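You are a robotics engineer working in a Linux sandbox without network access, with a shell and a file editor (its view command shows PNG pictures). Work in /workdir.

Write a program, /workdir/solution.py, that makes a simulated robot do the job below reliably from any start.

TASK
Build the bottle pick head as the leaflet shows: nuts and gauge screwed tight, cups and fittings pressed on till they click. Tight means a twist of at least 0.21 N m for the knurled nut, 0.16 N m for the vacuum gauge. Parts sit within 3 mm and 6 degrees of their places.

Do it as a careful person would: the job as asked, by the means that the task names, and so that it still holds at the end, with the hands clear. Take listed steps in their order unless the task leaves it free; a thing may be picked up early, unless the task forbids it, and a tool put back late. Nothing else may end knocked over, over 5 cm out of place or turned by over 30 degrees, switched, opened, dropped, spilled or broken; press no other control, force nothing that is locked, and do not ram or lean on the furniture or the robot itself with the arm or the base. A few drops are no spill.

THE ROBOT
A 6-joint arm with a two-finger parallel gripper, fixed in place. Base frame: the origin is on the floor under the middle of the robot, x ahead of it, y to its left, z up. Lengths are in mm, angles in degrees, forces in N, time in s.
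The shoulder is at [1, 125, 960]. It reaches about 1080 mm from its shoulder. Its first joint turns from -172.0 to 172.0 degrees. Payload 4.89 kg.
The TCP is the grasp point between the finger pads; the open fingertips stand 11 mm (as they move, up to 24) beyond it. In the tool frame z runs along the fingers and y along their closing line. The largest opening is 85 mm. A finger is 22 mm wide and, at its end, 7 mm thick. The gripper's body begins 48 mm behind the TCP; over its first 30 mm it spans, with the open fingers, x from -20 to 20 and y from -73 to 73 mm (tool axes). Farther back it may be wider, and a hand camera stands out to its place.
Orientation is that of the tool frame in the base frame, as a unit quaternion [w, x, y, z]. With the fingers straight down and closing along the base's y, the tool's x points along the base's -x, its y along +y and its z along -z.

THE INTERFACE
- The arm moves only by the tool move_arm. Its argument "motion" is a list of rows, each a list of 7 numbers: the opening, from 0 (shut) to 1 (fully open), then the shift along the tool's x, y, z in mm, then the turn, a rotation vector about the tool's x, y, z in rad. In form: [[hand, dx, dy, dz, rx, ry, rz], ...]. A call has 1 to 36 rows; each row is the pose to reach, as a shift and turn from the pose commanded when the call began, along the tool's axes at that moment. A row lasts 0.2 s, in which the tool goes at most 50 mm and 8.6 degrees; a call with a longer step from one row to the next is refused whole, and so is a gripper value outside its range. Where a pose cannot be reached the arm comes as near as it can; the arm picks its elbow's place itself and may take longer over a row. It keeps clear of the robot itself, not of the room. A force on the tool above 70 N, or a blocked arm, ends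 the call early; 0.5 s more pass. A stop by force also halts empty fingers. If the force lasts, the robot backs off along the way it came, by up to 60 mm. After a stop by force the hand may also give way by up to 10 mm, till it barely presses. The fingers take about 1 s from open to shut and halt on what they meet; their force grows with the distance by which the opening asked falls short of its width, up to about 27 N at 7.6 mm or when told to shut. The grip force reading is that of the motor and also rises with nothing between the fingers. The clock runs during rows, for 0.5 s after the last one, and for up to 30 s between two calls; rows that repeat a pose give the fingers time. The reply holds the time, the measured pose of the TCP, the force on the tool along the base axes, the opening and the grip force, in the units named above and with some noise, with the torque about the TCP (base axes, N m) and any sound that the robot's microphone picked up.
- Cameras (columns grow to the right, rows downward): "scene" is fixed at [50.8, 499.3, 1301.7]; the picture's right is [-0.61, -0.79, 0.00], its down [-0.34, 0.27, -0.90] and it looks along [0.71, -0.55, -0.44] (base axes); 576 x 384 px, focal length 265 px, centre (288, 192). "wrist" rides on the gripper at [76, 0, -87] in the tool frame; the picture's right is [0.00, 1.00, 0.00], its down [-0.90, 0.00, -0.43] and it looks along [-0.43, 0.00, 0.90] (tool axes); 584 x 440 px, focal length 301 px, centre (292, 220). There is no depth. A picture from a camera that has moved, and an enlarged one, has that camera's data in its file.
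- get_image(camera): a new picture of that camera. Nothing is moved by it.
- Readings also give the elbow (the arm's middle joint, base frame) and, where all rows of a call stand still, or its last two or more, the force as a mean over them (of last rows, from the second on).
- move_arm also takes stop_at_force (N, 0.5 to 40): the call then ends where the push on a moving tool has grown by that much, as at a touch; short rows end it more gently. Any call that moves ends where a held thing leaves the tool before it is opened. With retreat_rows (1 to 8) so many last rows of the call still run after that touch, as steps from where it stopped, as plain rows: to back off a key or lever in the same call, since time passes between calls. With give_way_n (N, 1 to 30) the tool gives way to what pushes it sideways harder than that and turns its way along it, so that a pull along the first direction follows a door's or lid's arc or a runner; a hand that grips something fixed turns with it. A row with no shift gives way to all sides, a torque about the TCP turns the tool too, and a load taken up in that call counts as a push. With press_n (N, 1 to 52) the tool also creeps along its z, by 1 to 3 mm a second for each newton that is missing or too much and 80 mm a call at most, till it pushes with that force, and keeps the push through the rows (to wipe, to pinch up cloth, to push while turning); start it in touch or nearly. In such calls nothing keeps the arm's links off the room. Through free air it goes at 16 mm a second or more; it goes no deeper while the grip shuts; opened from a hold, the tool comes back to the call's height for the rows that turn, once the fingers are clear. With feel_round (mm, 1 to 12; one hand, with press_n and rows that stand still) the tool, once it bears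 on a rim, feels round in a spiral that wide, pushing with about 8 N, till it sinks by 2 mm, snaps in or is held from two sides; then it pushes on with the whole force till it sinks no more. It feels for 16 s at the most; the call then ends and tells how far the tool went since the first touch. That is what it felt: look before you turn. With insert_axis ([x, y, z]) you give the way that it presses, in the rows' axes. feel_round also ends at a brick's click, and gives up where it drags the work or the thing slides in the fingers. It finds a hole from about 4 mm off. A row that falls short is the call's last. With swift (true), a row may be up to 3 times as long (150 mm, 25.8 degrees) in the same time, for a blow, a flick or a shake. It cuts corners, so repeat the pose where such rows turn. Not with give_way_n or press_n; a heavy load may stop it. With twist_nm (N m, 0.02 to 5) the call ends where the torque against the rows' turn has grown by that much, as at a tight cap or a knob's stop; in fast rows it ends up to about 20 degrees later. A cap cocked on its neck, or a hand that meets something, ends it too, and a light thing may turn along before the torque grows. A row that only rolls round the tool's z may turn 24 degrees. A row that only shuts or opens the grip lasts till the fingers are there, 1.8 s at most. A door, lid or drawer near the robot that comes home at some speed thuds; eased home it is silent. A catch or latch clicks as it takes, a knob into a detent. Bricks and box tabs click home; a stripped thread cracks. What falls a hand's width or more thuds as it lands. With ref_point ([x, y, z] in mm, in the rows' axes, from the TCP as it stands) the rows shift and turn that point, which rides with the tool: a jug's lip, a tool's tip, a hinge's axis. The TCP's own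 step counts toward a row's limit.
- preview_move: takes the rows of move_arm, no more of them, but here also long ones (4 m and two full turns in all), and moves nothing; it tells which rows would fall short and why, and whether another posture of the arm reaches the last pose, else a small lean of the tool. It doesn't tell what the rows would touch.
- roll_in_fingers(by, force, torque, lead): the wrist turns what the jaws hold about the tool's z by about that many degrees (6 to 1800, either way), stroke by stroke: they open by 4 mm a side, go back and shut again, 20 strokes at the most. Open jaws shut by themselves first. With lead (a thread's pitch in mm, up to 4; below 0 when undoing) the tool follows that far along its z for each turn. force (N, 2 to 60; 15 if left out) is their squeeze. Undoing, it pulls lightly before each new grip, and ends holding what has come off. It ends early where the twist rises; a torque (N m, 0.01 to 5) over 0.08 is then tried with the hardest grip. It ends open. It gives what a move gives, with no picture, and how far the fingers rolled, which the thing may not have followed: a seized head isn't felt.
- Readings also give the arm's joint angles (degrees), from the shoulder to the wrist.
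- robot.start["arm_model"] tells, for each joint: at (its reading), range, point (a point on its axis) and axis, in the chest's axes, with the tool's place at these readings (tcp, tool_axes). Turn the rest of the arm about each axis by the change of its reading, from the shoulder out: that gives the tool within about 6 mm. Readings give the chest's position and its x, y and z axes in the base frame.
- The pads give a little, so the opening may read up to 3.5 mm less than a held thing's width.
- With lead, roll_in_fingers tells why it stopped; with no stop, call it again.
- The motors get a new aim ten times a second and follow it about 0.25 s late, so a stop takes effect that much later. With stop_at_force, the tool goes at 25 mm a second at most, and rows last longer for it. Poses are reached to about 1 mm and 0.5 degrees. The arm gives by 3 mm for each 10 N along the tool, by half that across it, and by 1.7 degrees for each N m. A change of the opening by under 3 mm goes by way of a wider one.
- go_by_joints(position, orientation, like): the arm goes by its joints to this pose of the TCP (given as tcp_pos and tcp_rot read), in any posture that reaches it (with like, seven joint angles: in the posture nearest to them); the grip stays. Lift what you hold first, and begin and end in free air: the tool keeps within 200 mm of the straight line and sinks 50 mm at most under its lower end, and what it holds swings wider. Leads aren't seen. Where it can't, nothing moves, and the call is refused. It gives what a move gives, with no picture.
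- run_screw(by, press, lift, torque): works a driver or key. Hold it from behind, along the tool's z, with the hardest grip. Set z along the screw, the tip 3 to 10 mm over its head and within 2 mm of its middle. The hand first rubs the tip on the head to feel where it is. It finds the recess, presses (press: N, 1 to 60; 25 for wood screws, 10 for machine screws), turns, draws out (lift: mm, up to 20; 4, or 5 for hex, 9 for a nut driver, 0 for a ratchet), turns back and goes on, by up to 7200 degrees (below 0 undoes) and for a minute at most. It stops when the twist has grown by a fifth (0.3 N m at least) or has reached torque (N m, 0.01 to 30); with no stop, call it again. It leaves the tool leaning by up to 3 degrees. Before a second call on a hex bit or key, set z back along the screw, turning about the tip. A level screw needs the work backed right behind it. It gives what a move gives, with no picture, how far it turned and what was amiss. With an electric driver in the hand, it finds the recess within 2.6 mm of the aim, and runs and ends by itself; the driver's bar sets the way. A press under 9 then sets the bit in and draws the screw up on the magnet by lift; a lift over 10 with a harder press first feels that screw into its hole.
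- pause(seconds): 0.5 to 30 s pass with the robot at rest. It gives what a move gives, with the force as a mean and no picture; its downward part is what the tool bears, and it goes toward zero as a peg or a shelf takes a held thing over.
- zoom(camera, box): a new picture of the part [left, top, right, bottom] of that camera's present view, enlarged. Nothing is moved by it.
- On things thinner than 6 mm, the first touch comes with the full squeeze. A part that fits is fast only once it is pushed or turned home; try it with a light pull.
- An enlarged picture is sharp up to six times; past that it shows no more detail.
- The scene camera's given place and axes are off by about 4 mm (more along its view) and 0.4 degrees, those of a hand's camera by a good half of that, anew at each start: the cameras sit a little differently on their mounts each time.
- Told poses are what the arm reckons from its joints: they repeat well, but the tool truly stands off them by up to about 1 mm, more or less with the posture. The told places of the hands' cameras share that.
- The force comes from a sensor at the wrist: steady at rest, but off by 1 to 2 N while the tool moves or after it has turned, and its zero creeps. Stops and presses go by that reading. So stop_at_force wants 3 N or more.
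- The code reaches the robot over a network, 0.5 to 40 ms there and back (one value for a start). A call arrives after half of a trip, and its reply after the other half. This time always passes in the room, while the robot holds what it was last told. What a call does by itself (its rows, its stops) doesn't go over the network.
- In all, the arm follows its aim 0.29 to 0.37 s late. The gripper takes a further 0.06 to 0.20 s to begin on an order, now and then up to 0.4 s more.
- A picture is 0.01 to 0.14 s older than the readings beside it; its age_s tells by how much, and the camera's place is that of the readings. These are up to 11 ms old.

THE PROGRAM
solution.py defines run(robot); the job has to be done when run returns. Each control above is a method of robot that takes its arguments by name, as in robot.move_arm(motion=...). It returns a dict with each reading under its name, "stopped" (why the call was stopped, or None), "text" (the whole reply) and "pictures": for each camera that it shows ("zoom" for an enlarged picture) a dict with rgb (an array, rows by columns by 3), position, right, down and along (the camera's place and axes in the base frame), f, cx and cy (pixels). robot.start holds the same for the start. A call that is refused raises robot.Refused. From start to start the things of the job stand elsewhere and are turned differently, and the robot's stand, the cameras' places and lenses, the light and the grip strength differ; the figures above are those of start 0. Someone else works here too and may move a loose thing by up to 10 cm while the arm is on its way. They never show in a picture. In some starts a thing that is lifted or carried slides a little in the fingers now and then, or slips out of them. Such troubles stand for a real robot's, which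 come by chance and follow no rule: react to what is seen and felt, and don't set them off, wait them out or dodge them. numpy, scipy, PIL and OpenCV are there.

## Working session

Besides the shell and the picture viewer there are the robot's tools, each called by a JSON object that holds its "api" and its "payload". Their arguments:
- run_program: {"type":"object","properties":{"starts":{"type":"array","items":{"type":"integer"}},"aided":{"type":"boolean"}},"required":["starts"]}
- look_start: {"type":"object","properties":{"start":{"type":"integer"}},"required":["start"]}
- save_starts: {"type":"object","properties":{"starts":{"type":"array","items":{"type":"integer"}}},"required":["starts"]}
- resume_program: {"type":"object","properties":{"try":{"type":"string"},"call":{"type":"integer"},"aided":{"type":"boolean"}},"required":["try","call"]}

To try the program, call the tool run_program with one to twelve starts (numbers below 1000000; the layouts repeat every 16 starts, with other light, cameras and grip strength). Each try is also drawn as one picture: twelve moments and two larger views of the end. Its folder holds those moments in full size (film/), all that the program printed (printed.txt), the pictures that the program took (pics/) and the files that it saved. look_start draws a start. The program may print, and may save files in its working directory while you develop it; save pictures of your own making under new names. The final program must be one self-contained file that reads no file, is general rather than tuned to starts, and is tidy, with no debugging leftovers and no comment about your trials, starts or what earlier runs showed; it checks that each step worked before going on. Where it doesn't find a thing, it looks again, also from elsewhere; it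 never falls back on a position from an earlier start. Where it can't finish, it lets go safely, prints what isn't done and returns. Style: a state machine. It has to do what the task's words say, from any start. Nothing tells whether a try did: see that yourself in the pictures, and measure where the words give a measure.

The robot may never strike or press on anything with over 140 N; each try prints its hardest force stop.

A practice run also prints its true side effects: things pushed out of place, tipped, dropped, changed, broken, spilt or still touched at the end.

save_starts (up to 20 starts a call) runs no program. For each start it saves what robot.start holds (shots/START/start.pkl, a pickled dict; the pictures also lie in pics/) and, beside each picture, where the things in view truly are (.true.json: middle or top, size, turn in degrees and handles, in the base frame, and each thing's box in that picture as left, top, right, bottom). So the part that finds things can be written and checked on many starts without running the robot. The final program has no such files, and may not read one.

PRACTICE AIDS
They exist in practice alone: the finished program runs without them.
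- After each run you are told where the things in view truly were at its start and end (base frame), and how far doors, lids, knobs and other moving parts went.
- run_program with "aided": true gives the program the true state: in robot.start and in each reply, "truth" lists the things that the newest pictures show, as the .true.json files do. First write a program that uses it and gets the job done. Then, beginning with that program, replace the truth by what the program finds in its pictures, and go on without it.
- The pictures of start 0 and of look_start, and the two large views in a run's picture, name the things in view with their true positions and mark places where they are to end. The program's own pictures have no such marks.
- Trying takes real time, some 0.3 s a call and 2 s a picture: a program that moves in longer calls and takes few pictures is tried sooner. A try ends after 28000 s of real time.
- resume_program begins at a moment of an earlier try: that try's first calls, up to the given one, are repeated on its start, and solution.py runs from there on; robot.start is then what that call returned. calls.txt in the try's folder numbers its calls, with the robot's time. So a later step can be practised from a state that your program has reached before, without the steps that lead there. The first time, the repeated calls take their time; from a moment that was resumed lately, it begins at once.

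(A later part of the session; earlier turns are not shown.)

```bash
cd /workdir && cat src/c_vision.py src/d_bench.py
```

```text
# ---------------------------------------------------------------- pictures

EDGE_DIRECTIONS = 8


def sample(image, pixels):
    """Image values at a two-dimensional array of pixel positions."""
    pixels = np.clip(pixels, -9999, 9999).astype(np.float32)
    return cv2.remap(image, pixels[..., 0], pixels[..., 1], cv2.INTER_LINEAR, borderMode=cv2.BORDER_REPLICATE)


def blurred(image, sigma):
    return cv2.GaussianBlur(image.astype(np.float32), (0, 0), sigma)


def ramp(value, low, high):
    return np.clip((value - low) / (high - low), 0, 1)


def disc(radius):
    return cv2.getStructuringElement(cv2.MORPH_ELLIPSE, (2 * int(radius) + 1,) * 2)


class Edges:
    """The sharp edge points of an image, and the nearest of them for each pixel and direction."""

    def __init__(self, image):
        smooth = blurred(image, 1.0)
        gx, gy = (np.atleast_3d(cv2.Sobel(smooth, -1, *order, scale=0.125)) for order in ((1, 0), (0, 1)))
        xx, yy, xy = dot(gx, gx), dot(gy, gy), dot(gx, gy)
        slant, size = np.arctan2(2 * xy, xx - yy) / 2, np.sqrt((xx + yy + np.hypot(xx - yy, 2 * xy)) / 2)
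        noise = max(np.percentile(size[::4, ::4], 35), 0.3)
        pixels = lattice(*map(np.arange, size.shape))[..., ::-1].astype(np.float32)
        normal = np.stack([np.cos(slant), np.sin(slant)], -1)
        far_before, before, after, far_after = (sample(size, pixels + k * normal) for k in (-3.5, -1, 1, 3.5))
        rise = size - np.minimum(far_before, far_after)
        keep = (size > before) & (size >= after) & (rise > 2.2 * noise) & (rise > 0.4 * size)
        shift = (before - after)[keep] / (before + after - 2 * size)[keep] / 2
        self.points = np.vstack([pixels[keep] + shift[:, None] * normal[keep], [[-999, -999]]]).astype(np.float32)
        self.strength = np.append(ramp(rise[keep] / noise, 1, 6), 0).astype(np.float32)
        self.nearest = np.empty((EDGE_DIRECTIONS, size.size), np.int32)
        for k in range(EDGE_DIRECTIONS):
            chosen = abs(np.cos(slant[keep] - k * np.pi / EDGE_DIRECTIONS)) < 0.36
            field_ = np.ones(size.shape, np.uint8)
            field_[keep] = ~chosen
            labels = cv2.distanceTransformWithLabels(field_, cv2.DIST_L2, 5, labelType=cv2.DIST_LABEL_PIXEL)[1]
            self.nearest[k] = np.append(-1, np.flatnonzero(chosen))[labels.ravel()]


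class View:
    """A picture of the wrist camera with its pose; screens are the boxes that may hide things in it."""

    def __init__(self, picture, mount, grey, opening, screens):
        self.rgb = np.ascontiguousarray(picture["rgb"], np.uint8)
        self.size = np.array(self.rgb.shape[1::-1])
        self.f, self.centre = picture["f"], vec(picture["cx"], picture["cy"]) - 0.5
        axes = np.stack([picture["right"], picture["down"], picture["along"]], 1)
        self.told = Pose(vec(*picture["position"]), Rotation.from_matrix(axes).as_matrix())
        self.tool = self.told @ CAMERA.inverse
        self.fingers = [Solid(self.tool @ s.pose, s.half) for s in gripper(round(opening))[:-4]]
        self.grey, self.cache = grey, {}
        self.remount(mount)
        self.screen(screens)

    def screen(self, screens):
        self.screens = [*screens, *self.fingers]
        self.__dict__.pop("depth", None)

    def remount(self, mount):
        self.eye = self.told @ Pose(mount[:3], cv2.Rodrigues(np.radians(mount[3:]))[0])

    def pixels(self, local):
        return self.centre.astype(local.dtype) + self.f * local[..., :2] / np.maximum(local[..., 2:], 1)

    def project(self, points):
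        return self.pixels(self.eye.into(points))

    def scale(self, point):
        """Pixels per mm at a point."""
        return self.f / max(self.eye.into(point)[2], 1.0)

    def inside(self, pixels, margin=0):
        middle = (self.size - 1) / 2
        u, v = (abs(pixels[..., k] - float(middle[k])) <= middle[k] - margin for k in (0, 1))
        return u & v

    @cached_property
    def depth(self):
        """For each pixel, the depth of the nearest screen."""
        width, height = self.size
        flat = (lattice(np.arange(0.5, height, 2), np.arange(0.5, width, 2))[..., ::-1] - self.centre) / self.f
        rays = np.dstack([flat, np.ones(flat.shape[:2])]).astype(np.float32)
        depth = np.full(flat.shape[:2], 9999, np.float32)
        for solid in self.screens:
            corners = np.clip(self.project(solid.skin(9999)), 0, self.size).astype(int) // 2
            (left, top), (right, bottom) = corners.min(0), corners.max(0) + 1
            local = rays[top:bottom, left:right] @ (self.eye.R.T @ solid.pose.R) + 1e-9
            middle, half = -solid.pose.into(self.eye.p) / local, solid.half / abs(local)
            enter, leave = (middle - half).max(-1), (middle + half).min(-1)
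            patch = depth[top:bottom, left:right]
            patch[...] = np.where((enter < leave) & (enter > 0), np.minimum(patch, enter), patch)
        return cv2.resize(depth, (width, height), interpolation=cv2.INTER_NEAREST).ravel()

    def locate(self, local):
        """For points in the camera's frame: their pixels, the indexes of these, and whether they are in sight."""
        pixels = self.pixels(local)
        inside = self.inside(pixels, 2)
        whole = (pixels + 0.5).astype(np.int32)
        index = (whole[..., 1] * self.size[0] + whole[..., 0]) * inside
        return pixels, index, inside & (local[..., 2] < self.depth[index] + 3.5)

    @cached_property
    def usual_scale(self):
        return self.f / min(np.percentile(self.depth[::97], 30), 450)

    def colour(self, name):
        """How much each pixel has a colour, from 0 to 1, taking the table as grey."""
        if name not in self.cache:
            r, g, b = cv2.split((blurred(self.rgb, 0.8) + 4) / (self.grey + 4).astype(np.float32))
            warm, yellow = (r - g) / (r + g), (g - b) / (g + b)
            self.cache[name] = {
                "red": lambda: ramp(warm, 0.18, 0.3),
                "blue": lambda: ramp((b - r) / (b + r), 0.1, 0.25),
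                "dark": lambda: ramp(np.maximum(r, b), 0.75, 0.45),
                "white": lambda: ramp(g, 1.15, 1.4) * ramp(abs(warm) + abs(yellow), 0.3, 0.2),
                "steel": lambda: ramp(abs(warm) + abs(yellow), 0.3, 0.2),
                "gold": lambda: cv2.morphologyEx(ramp(np.minimum(yellow, 2.2 * (yellow - warm)), 0.1, 0.3),
                                                 cv2.MORPH_CLOSE, disc(3.5 * self.usual_scale)),
            }[name]()
        return self.cache[name]

    def edges(self, colour):
        """The picture's edges; where a spring's turns are told apart, its closed outline is added."""
        closed = colour == "gold" and self.usual_scale > 2.5
        if closed not in self.cache:
            self.cache[closed] = Edges(np.dstack([self.rgb, 150 * self.colour(colour)]) if closed else self.rgb)
        return self.cache[closed]


# ---------------------------------------------------------- finding things

class Fit:
    """Poses of one kind of thing, compared with its outline in some views, all at once."""

    def __init__(self, kind, views, places, axes):
        self.kind, self.views = kind, views
        self.places, self.axes = np.array(places, float), np.array(axes, float)
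        self.moved = np.zeros((len(self.places), 6))

    def matches(self, stride):
        """For each view, the poses in it, their outlines and how far the picture's edges are from these."""
        for view in self.views:
            local = view.eye.into(self.places).astype(np.float32)
            shown = np.flatnonzero(view.inside(view.pixels(local), -0.5 * self.kind.size * view.usual_scale))
            for first in range(0, len(shown), 2000):
                which = shown[first:first + 2000]
                outline = self.kind.outline(local[which], view.eye.R.T @ self.axes[which], stride)
                points, tangents = outline[:, 0] + local[which, None], outline[:, 1]
                pixels, index, seen = view.locate(points)
                normals = np.cross(points, tangents)
                slant = np.arctan2(normals[..., 0], -normals[..., 1]) * (EDGE_DIRECTIONS / np.pi)
                edges = view.edges(self.kind.colour)
                nearest = edges.nearest[np.rint(slant).astype(np.int32) % EDGE_DIRECTIONS, index]
                gap, normals, mm = edges.points[nearest] - pixels, unit(normals), points[..., 2] / view.f
                off = dot(gap, normals[..., :2]) * mm
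                far = np.maximum(abs(off), (norm(gap) - 1) * mm)
                yield view, which, outline, normals, off, far, seen, edges.strength[nearest]

    def scores(self, tolerance, stride=1):
        """For each pose, the share of its outline that lies on edges on all sides, weighed by its colour."""
        sides, tints = np.zeros((len(self.places), 2, 4)), np.zeros((3, len(self.places)))
        for view, which, outline, normals, _, far, seen, strength in self.matches(stride):
            facing = np.square(np.square(normals @ (circle(8)[:4] @ view.eye.R).T.astype(np.float32)))
            matched = seen * strength * np.exp(-0.5 * (far / tolerance) ** 2)
            sides[which] += np.stack([matched, 0.1 + 0.9 * seen], 1) @ facing / seen.shape[1]
            _, index, clear = view.locate(outline[:, 2:] + view.eye.into(self.places[which, None, None]))
            colour = view.colour(self.kind.colour).ravel()[index] * clear
            tints[:, which] += np.mean([colour[:, 0], colour[:, 1], clear[:, 0]], 2)
        shares, (inner, outer, clear) = sides[:, 0] / (sides[:, 1] + 0.07), tints
        colour = (inner - (0.4 * outer if self.kind.colour != "steel" else 0)) / (clear + 0.01)
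        return (shares.min(1) + shares.mean(1)) / 2 * (0.25 + 0.75 * ramp(colour, 0, 0.6))

    def keep(self, which):
        self.places, self.axes, self.moved = self.places[which], self.axes[which], self.moved[which]

    def keep_best(self, count, tolerance, stride, each):
        """Keeps the best poses, but only so many in each small square of the table."""
        order = np.argsort(-self.scores(tolerance, stride))
        squares = np.floor(self.places[order, :2] / 12) @ [1, 1000]
        grouped = np.argsort(squares, kind="stable")
        rank = np.arange(len(order)) - np.searchsorted(squares[grouped], squares[grouped])
        self.keep(order[np.sort(grouped[rank < each])[:count]])

    def refine(self, tolerances, freedom, frame=np.eye(3), stride=1):
        """Draws the poses onto the edges; freedom is how far they may shift and turn along a frame's axes."""
        turned = np.kron(np.eye(2), frame)
        stiffness = turned @ np.diag(np.r_[freedom[:3], np.radians(freedom[3:])] ** -2.0) @ turned.T
        for tolerance in tolerances:
            system, pull = np.tile(stiffness, (len(self.places), 1, 1)), -self.moved @ stiffness
            for view, which, outline, normals, off, far, seen, strength in self.matches(stride):
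                slopes = np.dstack([normals @ view.eye.R.T, np.cross(outline[:, 0], normals) @ view.eye.R.T])
                weight = 0.2 * stride * seen * strength / (tolerance + far ** 2 / tolerance) ** 2
                weighted = (slopes * weight[..., None]).transpose(0, 2, 1)
                system[which] += weighted @ slopes
                pull[which] += (weighted @ off[..., None])[..., 0]
            step = np.linalg.solve(system, pull[..., None])[..., 0]
            self.moved += step
            self.places += step[:, :3]
            self.axes = Rotation.from_rotvec(step[:, 3:]).as_matrix() @ self.axes

    def things(self, tolerance):
        found = [Thing(self.kind, Pose(p, R), s) for p, R, s in zip(self.places, self.axes, self.scores(tolerance))]
        return sorted(found, key=lambda thing: -thing.score)


def likely_spots(kind, views, spots):
    """Those spots round which most views show edges of all directions, and the kind's colour."""
    votes, reach = np.zeros(len(spots)), min(kind.size, 0.75 * kind.width + 2)
    for view in views:
        pixels, index, seen = view.locate(view.eye.into(spots + Z * kind.width / 2))
        if seen.any():
            edges, radius = view.edges(kind.colour), reach * view.scale(spots[seen].mean(0))
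            nearest = edges.nearest[:, index[seen]]
            ringed = (norm(edges.points[nearest] - pixels[seen]) < radius).sum(0) >= EDGE_DIRECTIONS - 1
            tinted = cv2.blur(view.colour(kind.colour), (int(1.4 * radius),) * 2).ravel()[index[seen]]
            votes[seen] += np.where(ringed & (tinted > (0.05 if kind is GAUGE else 0.25)), 1, -1)
    spots = spots[votes > 0]
    return spots[np.unique(np.floor(spots / (kind.size / 4.5)), axis=0, return_index=True)[1]]


def resting_axes(kind):
    """Ways in which a part may stand, lie or lean."""
    tilts = set(kind.rests) | ({35, 145} if kind is NUT else {70, 110} if kind is STEM else set())
    axes = []
    for tilt in tilts:
        step = 360 if tilt % 180 == 0 else 360 / int(1.1 * kind.size + 4)
        axes += [turn(Z, yaw) @ turn(Y, tilt) for yaw in np.arange(0, 180 if kind.reversible else 360, step)]
    return np.array(axes)


def find_parts(kind, views, spots, tolerance, count=250):
    """The best poses of a kind of part that rests on one of the spots."""
    spots, axes = likely_spots(kind, views, spots), resting_axes(kind)
    if not len(spots):
        return []
    lifts = -(axes[:, 2] @ kind.skin.T).min(1)
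    fit = Fit(kind, views, (spots[:, None] + lifts[:, None] * Z).reshape(-1, 3), np.tile(axes, (len(spots), 1, 1)))
    fit.keep_best(8 * count, 2.0, 6, 60)
    fit.refine((2.5, 1.8), (4, 4, 2, 15, 15, 15), stride=3)
    fit.keep_best(count, 1.0, 2, 12)
    fit.refine(np.geomspace(1.5, tolerance, 6), (6, 6, 2, 20, 20, 20))
    return fit.things(tolerance)


def overlap(thing, other):
    apart = norm(other.pose.p - thing.pose.p)
    if apart > other.kind.size + thing.kind.size:
        return False
    return apart < 9 or Solids(other.solids).gap(thing.pose.out(0.7 * thing.kind.skin[::3])).min() < -0.5


def distinct(things, taken=()):
    """The best of the things, without those that would share their room with a better one."""
    kept = []
    for thing in sorted(things, key=lambda thing: -thing.score):
        if not any(overlap(thing, other) for other in [*taken, *kept]):
            kept.append(thing)
    return kept


def plan_view(views, points, colour):
    """For a level grid of points, how much they have a colour: from -1 to 1, and 0 where no view shows them."""
    total, count = np.zeros((2,) + points.shape[:2], np.float32)
    for view in views:
        _, index, seen = view.locate(view.eye.into(points))
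        total += seen * (2 * view.colour(colour).ravel()[index] - 1)
        count += seen
    return total / (count + 0.01)


def find_patches(views, frame, colour, half, span, border, yaws=45):
    """Poses of rectangles of a colour in a frame's plane; border gives the width of the plain strips round them."""
    points = frame.out(lattice(np.arange(*span, 3), np.arange(-600, 600, 3), [0])[:, :, 0])
    plan, offsets = plan_view(views, points, colour), lattice(*[np.arange(-240, 241, 3)] * 2)
    found = []
    for yaw in np.arange(-yaws, yaws, 1.5):
        local = offsets @ turn(Z, yaw)[:2, :2]
        inner = np.all(abs(local) < half[:2], -1)
        outer = np.all((-local < half[:2] + border[0]) & (local < half[:2] + border[1]), -1) & ~inner
        inner &= np.any(abs(local) > half[:2] - 20, -1)
        match = cv2.filter2D(plan, -1, (inner / inner.sum() - outer / outer.sum()) / 2, borderType=cv2.BORDER_CONSTANT)
        peaks = (match == cv2.dilate(match, np.ones((25, 25)))) & (match > 0.3)
        found += [(score, Pose(p, frame.R @ turn(Z, yaw))) for score, p in zip(match[peaks], points[peaks])]
    return [pose for _, pose in sorted(found, key=lambda pair: -pair[0])]


def find_plate(kind, views, frame, top):
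    """The best poses of a flat thing whose upper face is at about a height in the manifold's frame."""
    yaws, freedom = (90, (10, 10, 4, 5, 5, 10)) if kind is BAR else (45, (10, 10, 1, 0.1, 0.1, 10))
    faces = find_patches(views, frame.at(0, 0, top), kind.colour, kind.half, (-240, 280), (15, 15), yaws)
    if not faces:
        return []
    fit = Fit(kind, views, [face.p - kind.half[2] * Z for face in faces], [face.R for face in faces])
    fit.refine(np.geomspace(3, 0.5, 7), freedom)
    return fit.things(0.6)[:1]


def find_leaflet(views, frame):
    """The middle of the leaflet's lower edge, as a list of one pose or none."""
    strips = find_patches(views, frame.at(0, 0, TABLE), "white", vec(20, 210), (100, 480), (20, vec(0, 20)))
    return [strip.at(-20, 0, 0) for strip in strips[:1]]


def find_rings(views, centre):
    """The blue and the red ring round the manifold's ports, if both lie at about the height of a point."""
    ticks = np.arange(-450, 450, 1.5)
    points, offsets = centre + lattice(ticks, ticks, [0])[:, :, 0], lattice(*[np.arange(-13, 14) * 1.5] * 2)
    best, radius = np.zeros((2,) + points.shape[:2]), norm(offsets)
    for view in views:
        (r, _, b), pixels = cv2.split(blurred(view.rgb, 0.7) + 8), view.project(points)
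        redness, contrasts = sample((r - b) / (r + b), pixels), []
        for spoke, beside in itertools.product(circle(6), (6, 17.5)):
            on, off = ((unit(offsets) @ spoke[:2] > 0.8) & (abs(radius - middle) < 1.6) for middle in (11.8, beside))
            contrasts.append(cv2.filter2D(redness, -1, on / on.sum() - off / off.sum()))
        best = np.maximum(best, np.array([-np.max(contrasts, 0), np.min(contrasts, 0)]) * view.inside(pixels, 12))
    rings = np.array([points.reshape(-1, 3)[match.argmax()] for match in best])
    spacing, eye = norm(rings[0] - rings[1]), views[0].eye.p
    if best.max((1, 2)).min() > 0.12 and abs(spacing - PORT_SPACING) < 25:
        return eye + (rings - eye) * PORT_SPACING / spacing
    return None


def ring_pixel(view, centre, red):
    """The pixel of the middle of a ring that lies near a point, or None if it isn't clearly seen."""
    r, _, b = cv2.split(blurred(view.rgb, 1.0))
    spokes, radius = circle(72), RING_RADIUS
    design = np.c_[spokes[:, :2], np.ones(len(spokes))]
    for reach in (9, 2, 0.8):
        radii = np.arange(radius - reach, radius + reach, 0.03)
        values = sample(r - b if red else b - r, view.project(centre + spokes[:, None] * radii[:, None]))
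        edge = radii[gaussian_filter1d(values, 6, axis=1, order=1, mode="nearest").argmin(1)]
        fit = least_squares(lambda x: design @ x - edge, [0, 0, radius], loss="soft_l1", f_scale=0.05)
        centre, radius = centre + vec(*fit.x[:2], 0), fit.x[2]
    clear = abs(radius - RING_RADIUS) < 0.8 and np.median(abs(fit.fun)) < 0.15
    return view.project(centre) if clear else None


def adjust(sightings, rings):
    """The camera's offset on its mount and the rings' places that best explain where the rings were seen."""
    def errors(x):
        mount, places = x[:6], x[6:].reshape(2, 3)
        misses = []
        for view, ring, pixel in sightings:
            view.remount(mount)
            misses += list((view.project(places[ring]) - pixel) / view.f * 180)
        return np.r_[misses, mount[:3] * 0.04, mount[3:] * 0.4, np.diff(places[:, 2]), 0.01 * (places - rings).ravel()]

    x = least_squares(errors, np.r_[np.zeros(6), rings.ravel()], loss="soft_l1", f_scale=0.3).x
    return x[:6], x[6:].reshape(2, 3)


# --------------------------------------------------------------- the bench

@dataclass(eq=False)
class Seat:
    """A place to which a part is lowered."""
    kind: object
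    pose: Pose           # of the part when it is let go
    depth: float = 0.0   # how far it sinks after it could first touch
    push: float = 0.0    # the force that sets it
    clicks: bool = False
    thread: tuple = ()   # length, pitch and the twist to tighten it with
    filled: bool = False
    tight: bool = False
    tries: int = 0

    @property
    def done(self):
        return self.filled and (self.tight or not self.thread)

    @property
    def part(self):
        return Thing(self.kind, self.pose.shifted(-Z * self.thread[0]) if self.tight else self.pose)


def leaflet_steps(frame):
    """The seats on the manifold, in the leaflet's order."""
    def seats(kind, u, places, bottom, *how, **more):
        return [Seat(kind, frame.at(u, v, bottom + kind.height / 2), *how, **more) for v in places]

    return (seats(SLEEVE, ROW, STUD_PLACES, 0, 47.5, 5)
            + seats(SPRING, ROW, STEM_PLACES, -3.2, 4, 5)
            + seats(STEM, ROW, STEM_PLACES, -22.5, 44, 5)
            + seats(BAR, ROW, [0], 28, 42, 7)
            + seats(NUT, ROW, STUD_PLACES, 43, 4.5, 5, thread=(7, 1.25, 0.32))
            + seats(CUP, ROW, STEM_PLACES, 61, 9, 12, clicks=True)
            + seats(RED_FITTING, 0, [-PORT_SPACING / 2], -11, 11, 18, clicks=True)
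            + seats(BLUE_FITTING, 0, [PORT_SPACING / 2], -11, 11, 18, clicks=True)
            + seats(GAUGE, 0, [0], -4, 4, 6, thread=(4, 1.0, 0.25)))


class Bench:
    """What is known of the things on the bench."""

    def __init__(self, frame):
        self.frame, self.seats = frame, leaflet_steps(frame)
        self.table = box(frame, (-400, 600), (-900, 900), (TABLE - 200, TABLE))
        self.furniture = {"manifold": manifold_solids(frame)}
        self.loose, self.stem_holes = [], []

    @property
    def fitted(self):
        return [seat.part for seat in self.seats if seat.filled]

    def wanted(self, kind):
        return sum(seat.kind is kind and not seat.filled for seat in self.seats)

    def missing(self, kind):
        return self.wanted(kind) - sum(thing.kind is kind for thing in self.loose)

    def solids(self, without=()):
        """The table, then everything on it."""
        things = self.fitted + [thing for thing in self.loose if thing not in without]
        return sum([*self.furniture.values(), *(thing.solids for thing in things)], [self.table])

    def screens(self, without=()):
        """The solids that hide things: the flat ones."""
        return [solid for solid in self.solids(without) if not solid.round]

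    def exposed_springs(self):
        """The filled seats of springs that no stem holds in place."""
        springs, stems = ([seat for seat in self.seats if seat.kind is kind] for kind in (SPRING, STEM))
        return [spring for spring, stem in zip(springs, stems) if spring.filled and not stem.filled]

    def spots(self, centre, reach):
        """Points round a place on all the surfaces on which a part may rest."""
        solids, (u, v, _) = Solids(self.screens()), self.frame.into(centre)
        grid = lattice([TABLE, TABLE + 8, TABLE + 19, 0, 36], np.arange(max(u - reach, -230), min(u + reach, 420), 4),
                       np.arange(v - reach, v + reach, 4))
        spots = np.vstack([layer[solids.gap(layer) < 2.5] for layer in self.frame.out(grid[..., [1, 2, 0]])])
        return spots[solids.gap(spots + 7 * Z) > 4]

    def read(self, views, grey):
        """Finds the furniture and the bar in some views; gives the finds of all other parts, the best first."""
        self.loose, frame, stems = [], self.frame, []
        for view in views:
            view.grey = grey
            view.screen([self.table, *self.furniture["manifold"][:2]])
        for foot in find_leaflet(views, frame):
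            self.furniture["leaflet"] = leaflet_solids(foot)
        boards = [board for kind in (STEM_BOARD, CUP_BOARD) for board in find_plate(kind, views, frame, TABLE + 18)]
        for board in distinct(board for board in boards if board.score > SEEN):
            self.furniture[board.kind.name] = board.solids
            if board.kind is STEM_BOARD:
                self.stem_holes = [Seat(STEM, board.pose.at(u, v, 40.5), 14, 5) for u, v, _ in STEM_BOARD.holes]
        for top in (TABLE + 20, TABLE + 8, TABLE + 32, 8):
            if self.missing(BAR):
                self.loose = [bar for bar in find_plate(BAR, views, frame, top) if bar.score > SURELY_SEEN]
        for bar in self.loose:
            self.furniture.setdefault("rest", rest_solids(bar.pose))
        for view in views:
            view.screen(self.screens())
        stems = [refit(hole.part, views, (1, 1, 1, 2, 2, 2)) for hole in self.stem_holes]
        finds, spots = [stem for stem in stems if stem.score > SEEN], self.spots(frame.p, 660)
        for kind in PARTS:
            if self.wanted(kind) > sum(find.kind is kind for find in finds):
                found = distinct((find for find in find_parts(kind, views, spots, 0.6) if find.score > 0.18), self.fitted)
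                finds += found[:self.wanted(kind) + 3]
        return distinct(finds)

    def terrain(self, margin):
        """A function that gives, for points, the height of the highest thing within a margin round them."""
        def cells(points):
            return tuple(np.clip(self.frame.into(points)[:, :2] / 3 + [200, 300], 0, [399, 599]).astype(int).T)

        skin = np.vstack([solid.fine_skin for solid in self.solids()[1:]])
        heights = np.full((400, 600), self.frame.p[2] + TABLE, np.float32)
        np.maximum.at(heights, cells(skin), skin[:, 2].astype(np.float32))
        heights = cv2.dilate(heights, disc(margin / 3 + 1))
        return lambda points: heights[cells(points)]
```

```bash
cd /workdir && cat src/e_plan.py src/f_skills.py
```

```text
# ------------------------------------------------------------- the planner

MOST_LEAN, MOST_SLANT = 62.0, 50.0
OPENING_MARGINS = ((13, 0.0), (7, 2.0))


@dataclass(eq=False)
class Hold:
    """How a part sits in the fingers: its pose in the tool frame, and how poor a grip that is."""
    kind: object
    pose: Pose
    cost: float = 0.0

    @property
    def slant(self):
        return angle(self.pose.axis, -Z)

    @cached_property
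    def skin(self):
        return self.pose.out(self.kind.skin)

    @cached_property
    def width(self):
        return round(np.ptp(self.skin[:, 1]) if abs(self.pose.axis[1]) > 0.7 else self.kind.width)

    @cached_property
    def reach(self):
        """How far the tool backs off to be clear of the part."""
        return fingertip(self.width) - self.skin[:, 2].min() + 10


@dataclass
class Stance:
    """A pose of the tool at which it takes or leaves a part, and the opening that it has room for there."""
    pose: Pose
    hold: Hold
    cost: float
    opening: int = 0

    @property
    def before(self):
        return self.pose.at(0, 0, -self.hold.reach)

    @property
    def way(self):
        """Poses on the open fingers' way to it."""
        before = self.before
        return self.pose, self.pose.at(0, 0, -self.hold.reach / 2), before, before.shifted(25 * Z), before.shifted(60 * Z)


@lru_cache(None)
def holds_of(kind):
    """The sound ways to hold a kind of part."""
    tip = fingertip(kind.width)
    if kind is BAR:
        return [Hold(kind, Pose(vec(x, 0, tip - depth), turn(Y, slant) @ DOWN @ turn(Z, 90)),
                     0.25 * abs(x) + (8 - depth) / 2 + 0.2 * abs(slant))
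                for x in (0, -12, 12, -24, 24) for depth in (8, 5, 2) for slant in (0, -15, 15)]
    zone = np.arange(*kind.zone, 0.5) - kind.height / 2
    hand, holds = Solids(gripper(round(kind.width))), []
    for slant, x, depth in itertools.product(range(-165, 181, 15), range(-12, 13, 3), (1, 2.5, 4, 5.5, 7, 10, 13, 16)):
        pose = Pose(vec(x, 0, tip - depth), turn(Y, slant) @ DOWN).at(0, 0, -zone.mean())
        line = pose.p + zone[:, None] * pose.axis
        held = 0.5 * np.sum((abs(line[:, 0]) < 10) & (line[:, 2] < tip))
        margin = np.minimum(11 - abs(line[:, 0]), tip - line[:, 2]).max()
        gaps = hand.distances(pose.out(kind.skin)).min(1) if held >= 6 and margin >= 3 else None
        if gaps is not None and gaps.min() > -1.2 and np.sort(gaps)[2] > 3:
            cost = 0.4 * max(min(np.ptp(zone), 16) - held, 0) + 0.5 * max(9 - margin, 0) + 0.1 * abs(x)
            holds.append(Hold(kind, pose, cost + 0.05 * depth + (gaps.min() < -0.3)))
    if kind is not STEM:
        tip, radius = fingertip(kind.height), kind.width / 2
        holds += [Hold(kind, Pose(vec(0, 0, tip - min(radius - 3, 9)), turn(Y, 90 + roll) @ turn(X, 90)), 8)
                  for roll in (0,)]
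    return holds


def upright_axes(axis, across):
    """Axes with the third along an axis and the second as near to a direction as can be."""
    first = unit(np.cross(across, axis))
    return np.stack([first, np.cross(axis, first), axis], 1)


def cheapest(stances, extra):
    """The stance whose cost is least once a further cost, which takes long to work out, is added."""
    best, slack = None, 0.0
    for stance in sorted(stances, key=lambda stance: stance.cost):
        slack += 0.006 * bool(best)
        if best and stance.cost > best.cost - slack:
            break
        stance.cost += extra(stance)
        if stance.cost < (best.cost if best else np.inf):
            best = stance
    return best


def vantage(target, yaw, slope, distance, off=20):
    """A pose from which the camera sees a target at a slope to the vertical, off the fingers' line."""
    axes = tool_axes(yaw, direction(yaw, 180 - slope + off))
    return Pose(target - distance * direction(yaw, 180 - slope) - axes @ CAMERA.p, axes)


def riders(thing, others):
    """The parts that stand on the bar or lean against it, if the thing is the bar."""
    return [other for other in others if thing.kind is BAR and Solids(thing.solids).gap(other.skin - 2 * Z).min() < 1]


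class Planner:
    """Chooses poses and ways for the tool that the arm reaches without touching anything."""

    def __init__(self, arm, bench):
        self.arm, self.bench = arm, bench
        self.failed = []

    def stances(self, holds, poses):
        """The tool's poses that go with some holds and some poses of the part."""
        for hold in holds:
            inverse = hold.pose.inverse
            for pose in poses:
                lean = np.degrees(np.arccos(min(1, max(-1, -pose.R[2] @ inverse.axis))))
                if lean < MOST_LEAN:
                    yield Stance(pose @ inverse, hold, hold.cost + lean / 25 + (lean / 48) ** 6)

    def room(self, stance, solids):
        """What it costs to come to a stance and work the fingers there; sets the stance's opening."""
        pose, width, way = stance.pose, stance.hold.width, stance.way
        shut, best = solids.gripper_gap([pose], width), np.inf
        for margin, price in OPENING_MARGINS:
            if shut >= LEAST_GAP and price < best and self.arm.reaches(pose):
                gap = min(shut, solids.gripper_gap(way, width + margin))
                cost = price + 0.5 * max(ROOMY_GAP - gap, 0) ** 2
                if gap >= LEAST_GAP and cost < best:
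                    best, stance.opening = cost, width + margin
        if (best == np.inf or solids.gap(self.arm.links(pose)).min() < LINK_RADIUS
                or not all(map(self.arm.reaches, (stance.before, way[-1], pose.shifted(60 * Z))))):
            return np.inf
        tried = sum(norm(q.p - pose.p) < 20 and norm(q.rotvec_to(pose)) < 0.45 for q in self.failed)
        return best + 6 * tried + (self.arm.solve(pose)[0][5] / 160) ** 2

    def around(self, point, without=()):
        return Solids(self.bench.solids(without)).near(point + vec(0, 60, 200)[:, None] * Z, 230)

    def setting(self, hold, seat, solids=None):
        """The best stance from which to leave a held part on a seat."""
        yaws = (0, 180) if hold.kind is BAR else range(0, 360, 15)
        rolls = (0, 180) if abs(seat.pose.axis[2]) < 0.99 else (0,)
        poses = [Pose(seat.pose.p, turn(Z, yaw) @ seat.pose.R @ turn(Z, roll)) for yaw in yaws for roll in rolls]
        solids = solids or self.around(seat.pose.p)
        return cheapest(self.stances([hold], poses), lambda stance: self.room(stance, solids))

    def grasp(self, thing, seats, without=()):
        """The best stance from which to take a thing to one of some seats, and that seat."""
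        @lru_cache(None)
        def onward(hold):
            for rank, (seat, there) in enumerate(zip(seats, surroundings)):
                setting = self.setting(hold, seat, there)
                if setting:
                    return setting.cost - hold.cost + rank, seat
            return np.inf, None

        def extra(stance):
            cost = self.room(stance, solids)
            return cost + onward(stance.hold)[0] if cost < np.inf else cost

        solids, *surroundings = (self.around(place.pose.p, [thing, *without]) for place in (thing, *seats))
        axis = thing.pose.axis
        axes = upright_axes(axis, np.cross(Z, axis) if abs(axis[2]) < 0.99 else self.bench.frame.R[:, 1])
        axes, step = (thing.pose.R, 180) if thing.kind is BAR else (axes, 15)
        poses = [Pose(thing.pose.p, axes @ turn(Z, roll)) for roll in range(0, 360, step)]
        if thing.kind is not BAR and thing.kind.reversible:
            poses += [Pose(pose.p, pose.R @ DOWN) for pose in poses]
        holds = [hold for hold in holds_of(thing.kind) if hold.slant < MOST_SLANT or not all(s.depth for s in seats)]
        best = cheapest(self.stances(holds, poses), extra)
        return best and (best, onward(best.hold)[1])

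    def berths(self, thing, tilt):
        """Seats on free places of the table, near a thing, where it can rest at a tilt."""
        bench, kind = self.bench, thing.kind
        solids = Solids(bench.solids([thing])[1:])
        if kind is STEM and tilt == 0:
            return [hole for hole in bench.stem_holes if solids.gap(hole.pose.p - 10 * Z) > 12]
        spots = bench.frame.out(lattice(np.arange(-150, 200, 10), np.arange(-500, 500, 10), [TABLE]).reshape(-1, 3))
        free, radius = solids.gap(spots + 15 * Z) - kind.size, norm(level(spots - self.arm.base))
        cost = norm(spots - thing.pose.p) + 25 * np.maximum(50 - free, 0) + 4 * np.maximum(abs(radius - 620) - 130, 0)
        axes, seats = bench.frame.R @ turn(Y, tilt), []
        for _ in range(3):
            spot = spots[cost.argmin()]
            cost[norm(spots - spot) < 80] = np.inf
            seats.append(Seat(kind, Pose(spot - (kind.skin @ axes[2]).min() * Z, axes)))
        return seats

    def errand(self, thing, seat, without=()):
        """A stance and a goal for a thing: the seat if that is easy, else a free place where it rests more upright."""
        plans = [(0, self.grasp(thing, [seat], without) if seat else None)]
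        for tilt in () if thing.kind is BAR else sorted({0, *thing.kind.rests}):
            detour = 6 + tilt / 9
            if all(not plan or price + plan[0].cost > detour + 3 for price, plan in plans):
                plans.append((detour, self.grasp(thing, self.berths(thing, tilt), without)))
        return min(plans, key=lambda pair: pair[0] + pair[1][0].cost if pair[1] else np.inf)[1]

    def berth_for(self, hold):
        """A free place where a part can be set down as it is held, or None."""
        thing = Thing(hold.kind, self.arm.aim @ hold.pose)
        berths = (berth for tilt in sorted({0, *hold.kind.rests}) for berth in self.berths(thing, tilt))
        return next((berth for berth in berths if self.setting(hold, berth)), None)

    def touches(self, stance, thing):
        return Solids(thing.solids).gripper_gap(stance.way, stance.opening) < LEAST_GAP

    def within_reach(self, pose, target):
        """A pose swung about a target, toward or away from the robot, till the arm reaches it in free air."""
        terrain = self.bench.terrain(20)
        poses = (pose.turned(turn(np.cross(target - self.arm.base, Z), by), target) for by in (0, 8, -8, 16, -16, 24, -24, 32, 40))
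        return next((q for q in poses if self.arm.reaches(q) and self.rise(q, gripper_skin(85, 8), terrain) < -20), self.arm.aim)

    def vantages(self, thing, count, without):
        """Poses near the present one that show a thing from different sides."""
        centre, terrain = thing.pose.p, self.bench.terrain(15)
        solids = Solids(s for s in self.around(centre, without).solids if norm(level(s.pose.p - centre)) > 3)
        marks, choices = thing.skin[::len(thing.skin) // 11] + 2 * Z, []
        for yaw, slope in itertools.product(range(0, 360, 30), (15, 32, 48)):
            for distance in (230, 290, 350):
                pose = vantage(centre, heading(self.bench.frame.R[:, 0]) + yaw, slope, distance)
                if self.arm.reaches(pose) and self.rise(pose, gripper_skin(85, 8), terrain) < -20:
                    sight = unit(pose.out(CAMERA.p) - centre)
                    hidden = (solids.gap(marks + np.arange(3, 130, 4)[:, None, None] * sight).min(0) < 0).mean()
                    choices.append((pose, sight, 12 * hidden + abs(slope - 32) / 16 + distance / 60))
                    break
        chosen, yaw = [], self.arm.yaw_of(self.arm.aim)
        for _ in range(min(count, len(choices))):
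            costs = [cost + abs(self.arm.yaw_of(pose) - yaw) / 120
                     + sum(max(40 - angle(sight, other), 0) / 3 for _, other, _ in chosen)
                     for pose, sight, cost in choices]
            chosen.append(choices.pop(int(np.argmin(costs))))
            yaw = self.arm.yaw_of(chosen[-1][0])
        return [pose for pose, _, _ in chosen]

    def rise(self, pose, skin, terrain):
        """How far a pose must be raised for a skin on the tool, and the arm's links, to be above the terrain."""
        underside = self.arm.links(pose)[:, None] + LINK_RADIUS * (np.vstack([0.7 * circle(9), 0.25 * circle(3)]) - Z)
        points = np.vstack([pose.out(skin), *underside])
        return (terrain(points) - points[:, 2]).max()

    def route(self, goal, skin, step, margin, floor):
        """Poses that go up, across to a goal with a margin over everything and a floor, and down."""
        start, bare = self.arm.aim, self.bench.terrain(margin)
        across = [start] + self.arm.sweep(goal, step)
        rises = [self.rise(q, skin, lambda points: np.maximum(bare(points) + margin, floor)) for q in across]
        heights = maximum_filter1d(np.maximum(rises, 0), 3) + [q.p[2] for q in across]
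        heights = np.minimum(np.maximum.accumulate(heights), np.maximum.accumulate(heights[::-1])[::-1])
        apart = abs(np.subtract.outer(*[np.arange(len(heights))] * 2))
        across = [Pose(vec(*q.p[:2], z), q.R) for q, z in zip(across, (heights - 0.7 * step * apart).max(1))]
        return across[:1] * 2 * bool(across[0].p[2] > start.p[2]) + across[1:] + [across[-1], goal]


# -------------------------------------------------------------- the skills

SEEN, SURELY_SEEN = 0.3, 0.5


class Eye:
    """Takes enlarged pictures with the wrist camera."""

    def __init__(self, robot, arm):
        self.robot, self.arm = robot, arm
        self.mount, self.grey = np.zeros(6), None
        self.lens = View(robot.get_image(camera="wrist")["pictures"]["wrist"], self.mount, None, arm.width, [])

    def zoom(self, middle, half, screens):
        box_ = [int(round(v)) for v in (*(middle - half), *(middle + half))]
        picture = self.robot.zoom(camera="wrist", box=box_)["pictures"]["zoom"]
        return View(picture, self.mount, self.grey, self.arm.width, screens)

    def overview(self):
        """Two pictures that cover the part of the view that is clear of the fingers."""
        size = self.lens.size
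        return [self.zoom(size * [across, 0.29], size * 0.29, []) for across in (0.29, 0.71)]

    def close_up(self, point, span, screens=()):
        local, size = CAMERA.into(self.arm.pose.into(point)), self.lens.size
        half = size / 2 / np.clip(size[1] * local[2] / (self.lens.f * span), 1.2, 6)
        return self.zoom(np.clip(self.lens.pixels(local), half, size - half), half, screens)


def fineness(views, point):
    """How closely edges can be expected to match in some views."""
    return max(0.25, 0.7 / min(view.scale(point) for view in views))


def refit(thing, views, freedom, shifts=np.zeros((1, 3)), frame=np.eye(3)):
    """A thing's pose drawn onto its edges in some views, starting from where it should be or beside that."""
    fit = Fit(thing.kind, views, thing.pose.p + shifts, [thing.pose.R] * len(shifts))
    tolerance = fineness(views, thing.pose.p)
    fit.refine(np.geomspace(min(3 * max(freedom[:3]), 2), tolerance, 8), freedom, frame)
    return fit.things(tolerance)[0]


class Hand:
    """Looks at parts, takes them, sets them down and tightens them."""

    def __init__(self, robot, arm, eye, bench):
        self.robot, self.arm, self.eye, self.bench = robot, arm, eye, bench
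        self.planner = Planner(arm, bench)
        self.hold = None

    def check_grip(self):
        if self.hold and self.arm.width < min(self.hold.width - 8, 7):
            kind, self.hold = self.hold.kind, None
            raise Dropped(f"the {kind.name} slipped out of the fingers")

    def move(self, *goals, **options):
        """Moves through free air, and makes sure of having arrived."""
        reply = self.arm.move(*goals, **options)
        if reply["stopped"] and self.hold:
            self.arm.grip(0)
        self.check_grip()
        if norm(self.arm.pose.p - goals[-1].p) > 3.5 or norm(self.arm.pose.rotvec_to(goals[-1])) > 0.05:
            raise Trouble(f"the arm did not get where it should ({reply['stopped'] or 'out of reach'})")

    def travel(self, goal, floor=45):
        skin = gripper_skin(round(max(self.arm.opening, self.arm.width)), 8)
        skin, step = (np.vstack([skin, self.hold.skin]), 20) if self.hold else (skin, 40)
        floor += self.bench.frame.p[2] + TABLE
        self.move(*self.planner.route(goal, skin, step, 12, floor), step=1.24 * step)

    def look_from(self, pose, floor=45):
        """Goes to a pose for a picture, which tells as much if the arm falls a little short."""
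        try:
            self.travel(pose, floor)
        except Trouble:
            if self.arm.reply["stopped"] and "force" in self.arm.reply["stopped"]:
                raise

    def examine(self, thing, seated=False):
        """A thing's pose from close pictures of it, or None if it isn't there."""
        kind, centre, views, found = thing.kind, thing.pose.p, [], None
        screens = [s for s in self.bench.screens() if norm(s.pose.p - centre) > 1e-3]
        for pose in self.planner.vantages(thing, 3, [thing]):
            self.look_from(pose)
            views.append(self.eye.close_up(centre, min(2 * kind.size + 45, 260), screens))
            if len(views) < 2:
                continue
            finds = [refit(thing, views, (5, 5, 5, 12, 12, 12), np.arange(-3, 13, 3)[:, None] * Z)]
            if not seated and kind is not BAR:
                finds += find_parts(kind, views, self.bench.spots(centre, 12), fineness(views, centre), 60)[:1]
            found = max(finds, key=lambda find: find.score)
            if found.score > SURELY_SEEN:
                break
        return found if found and found.score > SEEN else None

    def pick(self, thing, stance):
        arm, kind = self.arm, thing.kind
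        arm.opening = stance.opening
        self.travel(stance.before)
        view = self.eye.close_up(thing.pose.p, 2 * kind.size + 35, self.bench.screens([thing]))
        seen = refit(thing, [view], (0.4, 0.4, 0.2, 0.3, 0.3, 0.3))
        if seen.score < SEEN / 2:
            raise Trouble(f"the {kind.name} is no longer where it was")
        goal = stance.pose.shifted(seen.pose.p - thing.pose.p)
        self.planner.failed.append(stance.pose)
        self.move(goal.at(0, 0, 8 - stance.hold.reach), goal, step=4, stop_at_force=6)
        pose = arm.pose.inverse @ goal @ stance.hold.pose
        arm.grip(0)
        if not -4.5 < arm.width - stance.hold.width < 2.5:
            arm.grip(stance.opening)
            raise Trouble(f"the fingers did not close on the {kind.name} as they should")
        self.hold = Hold(kind, Pose(pose.p * [1, 0, 1], stance.hold.pose.R))
        self.bench.loose.remove(thing)
        self.move(goal.shifted(20 * Z), step=4, settle=0, stop_at_force=15)
        self.planner.failed.pop()

    def see_hold(self):
        """Measures how the held part sits in the fingers, and tells whether it has slid."""
        kind, old = self.hold.kind, self.hold.pose
        view = self.eye.close_up(self.arm.pose.out(old.p), 2 * kind.size + 35, self.bench.screens())
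        tool, part = view.tool, Thing(kind, view.tool @ old)
        found = refit(part, [view], (0.4, 0.3, 0.15, 0.7, 2, 0.7), frame=tool.R)
        shifts = lattice(np.arange(-16, 17, 4), [0], np.arange(-8, 21, 4)).reshape(-1, 3) @ tool.R.T
        turned = (Thing(kind, part.pose.turned(turn(tool.R[:, 1], by), tool.out([0, 0, 15]))) for by in range(-36, 37, 12))
        other = max((refit(guess, [view], (5, 0.3, 5, 0.7, 15, 0.7), shifts, tool.R) for guess in turned),
                    key=lambda find: find.score)
        slid = other.score > 1.2 * found.score + 0.03 and (norm(other.pose.p - found.pose.p) > 2
                                                          or angle(other.pose.axis, found.pose.axis) > 4)
        found = other if slid else found
        if found.score > SEEN / 2:
            self.hold = Hold(kind, tool.inverse @ found.pose)
        return slid and found.score > SEEN / 2

    def hover(self, seat):
        """Brings the held part to just above a seat; gives the stance at which it will sit there."""
        for _ in range(3):
            stance = self.planner.setting(self.hold, seat)
            if not stance:
                raise Trouble(f"the {seat.kind.name} sits badly in the fingers")
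            self.travel(stance.pose.shifted((seat.depth + 20) * Z))
            if not self.see_hold():
                break
        stance.pose, stance.hold = stance.pose @ stance.hold.pose @ self.hold.pose.inverse, self.hold
        goal = stance.pose.shifted((seat.depth + 4) * Z)
        self.move(goal.shifted(10 * Z), goal, step=4, stop_at_force=5)
        if norm(level(self.arm.pose.p - goal.p)) > 0.4:
            self.move(goal.shifted(0.6 * level(goal.p - self.arm.pose.p) - Z))
        return stance

    def lower(self, seat, stance, spiral):
        """Lowers and presses the held part; tells whether it went home."""
        def short():
            self.check_grip()
            return arm.pose.p[2] - stance.pose.p[2]

        arm = self.arm
        if not seat.clicks:
            arm.move(arm.aim.shifted(-(short() + 2.5) * Z), step=1.5 if seat.depth > 5 else 1, settle=1, stop_at_force=3.5)
        for _ in range(2):
            if not seat.push or (short() < 1.2 and not seat.clicks):
                break
            reply = arm.follow([arm.aim] * 5, press_n=seat.push, feel_round=spiral, insert_axis=(-Z @ arm.aim.R).tolist())
            if seat.clicks and reply.get("heard") and short() < 3:
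                return True
        if seat.clicks:
            return short() < 2 and bool(arm.move(arm.aim.shifted(4 * Z), step=0.4, stop_at_force=3)["stopped"])
        return short() < (2 if seat.push else 3.5)

    def put(self, seat):
        for spiral in (2, 3, 4):
            stance = self.hover(seat)
            if self.lower(seat, stance, spiral):
                self.let_go(stance.opening, self.hold.reach)
                return Thing(seat.kind, stance.pose @ stance.hold.pose)
            self.planner.failed.append(stance.pose)
            self.move(stance.pose.shifted((seat.depth + 10) * Z), step=4, stop_at_force=15)
        raise Trouble(f"the {seat.kind.name} does not go home")

    def let_go(self, opening, reach):
        self.hold = None
        self.arm.grip(opening)
        self.move(self.arm.aim.at(0, 0, -reach), step=8, settle=1)

    def tighten(self, seat, part):
        """Screws down a part that sits on its thread; tells whether the twist rose as asked."""
        arm, (length, pitch, twist) = self.arm, seat.thread
        stroke = 50 if seat.kind is GAUGE else 720
        hold = min((hold for hold in holds_of(seat.kind) if hold.slant < 1), key=lambda hold: hold.cost)
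        home = seat.pose.p + (hold.pose.p[2] - length) * Z
        yaws = heading(self.bench.frame.R[:, 0]) + vec(0, 180)
        yaw = min(yaws, key=lambda yaw: abs(arm.solve(Pose(home, tool_axes(yaw)))[0][5]))
        axes, left = tool_axes(yaw + min(stroke, 120) / 2), part.pose.p[2] - seat.pose.p[2] + length
        arm.opening = hold.width + 10
        self.travel(Pose(home + (left + hold.reach) * Z, axes))
        self.move(Pose(home + left * Z, axes), step=4, stop_at_force=6)
        while True:
            reply = arm.take(self.robot.roll_in_fingers(by=stroke, force=15, torque=twist, lead=pitch))
            left -= pitch * stroke / 360
            if reply["stopped"] or left < -3:
                break
            self.move(*arm.sweep(Pose(home + max(left, 0) * Z, axes), 5), settle=1)
        self.let_go(hold.width + 10, hold.reach + 5)
        return "torque asked" in (reply["stopped"] or "")
```

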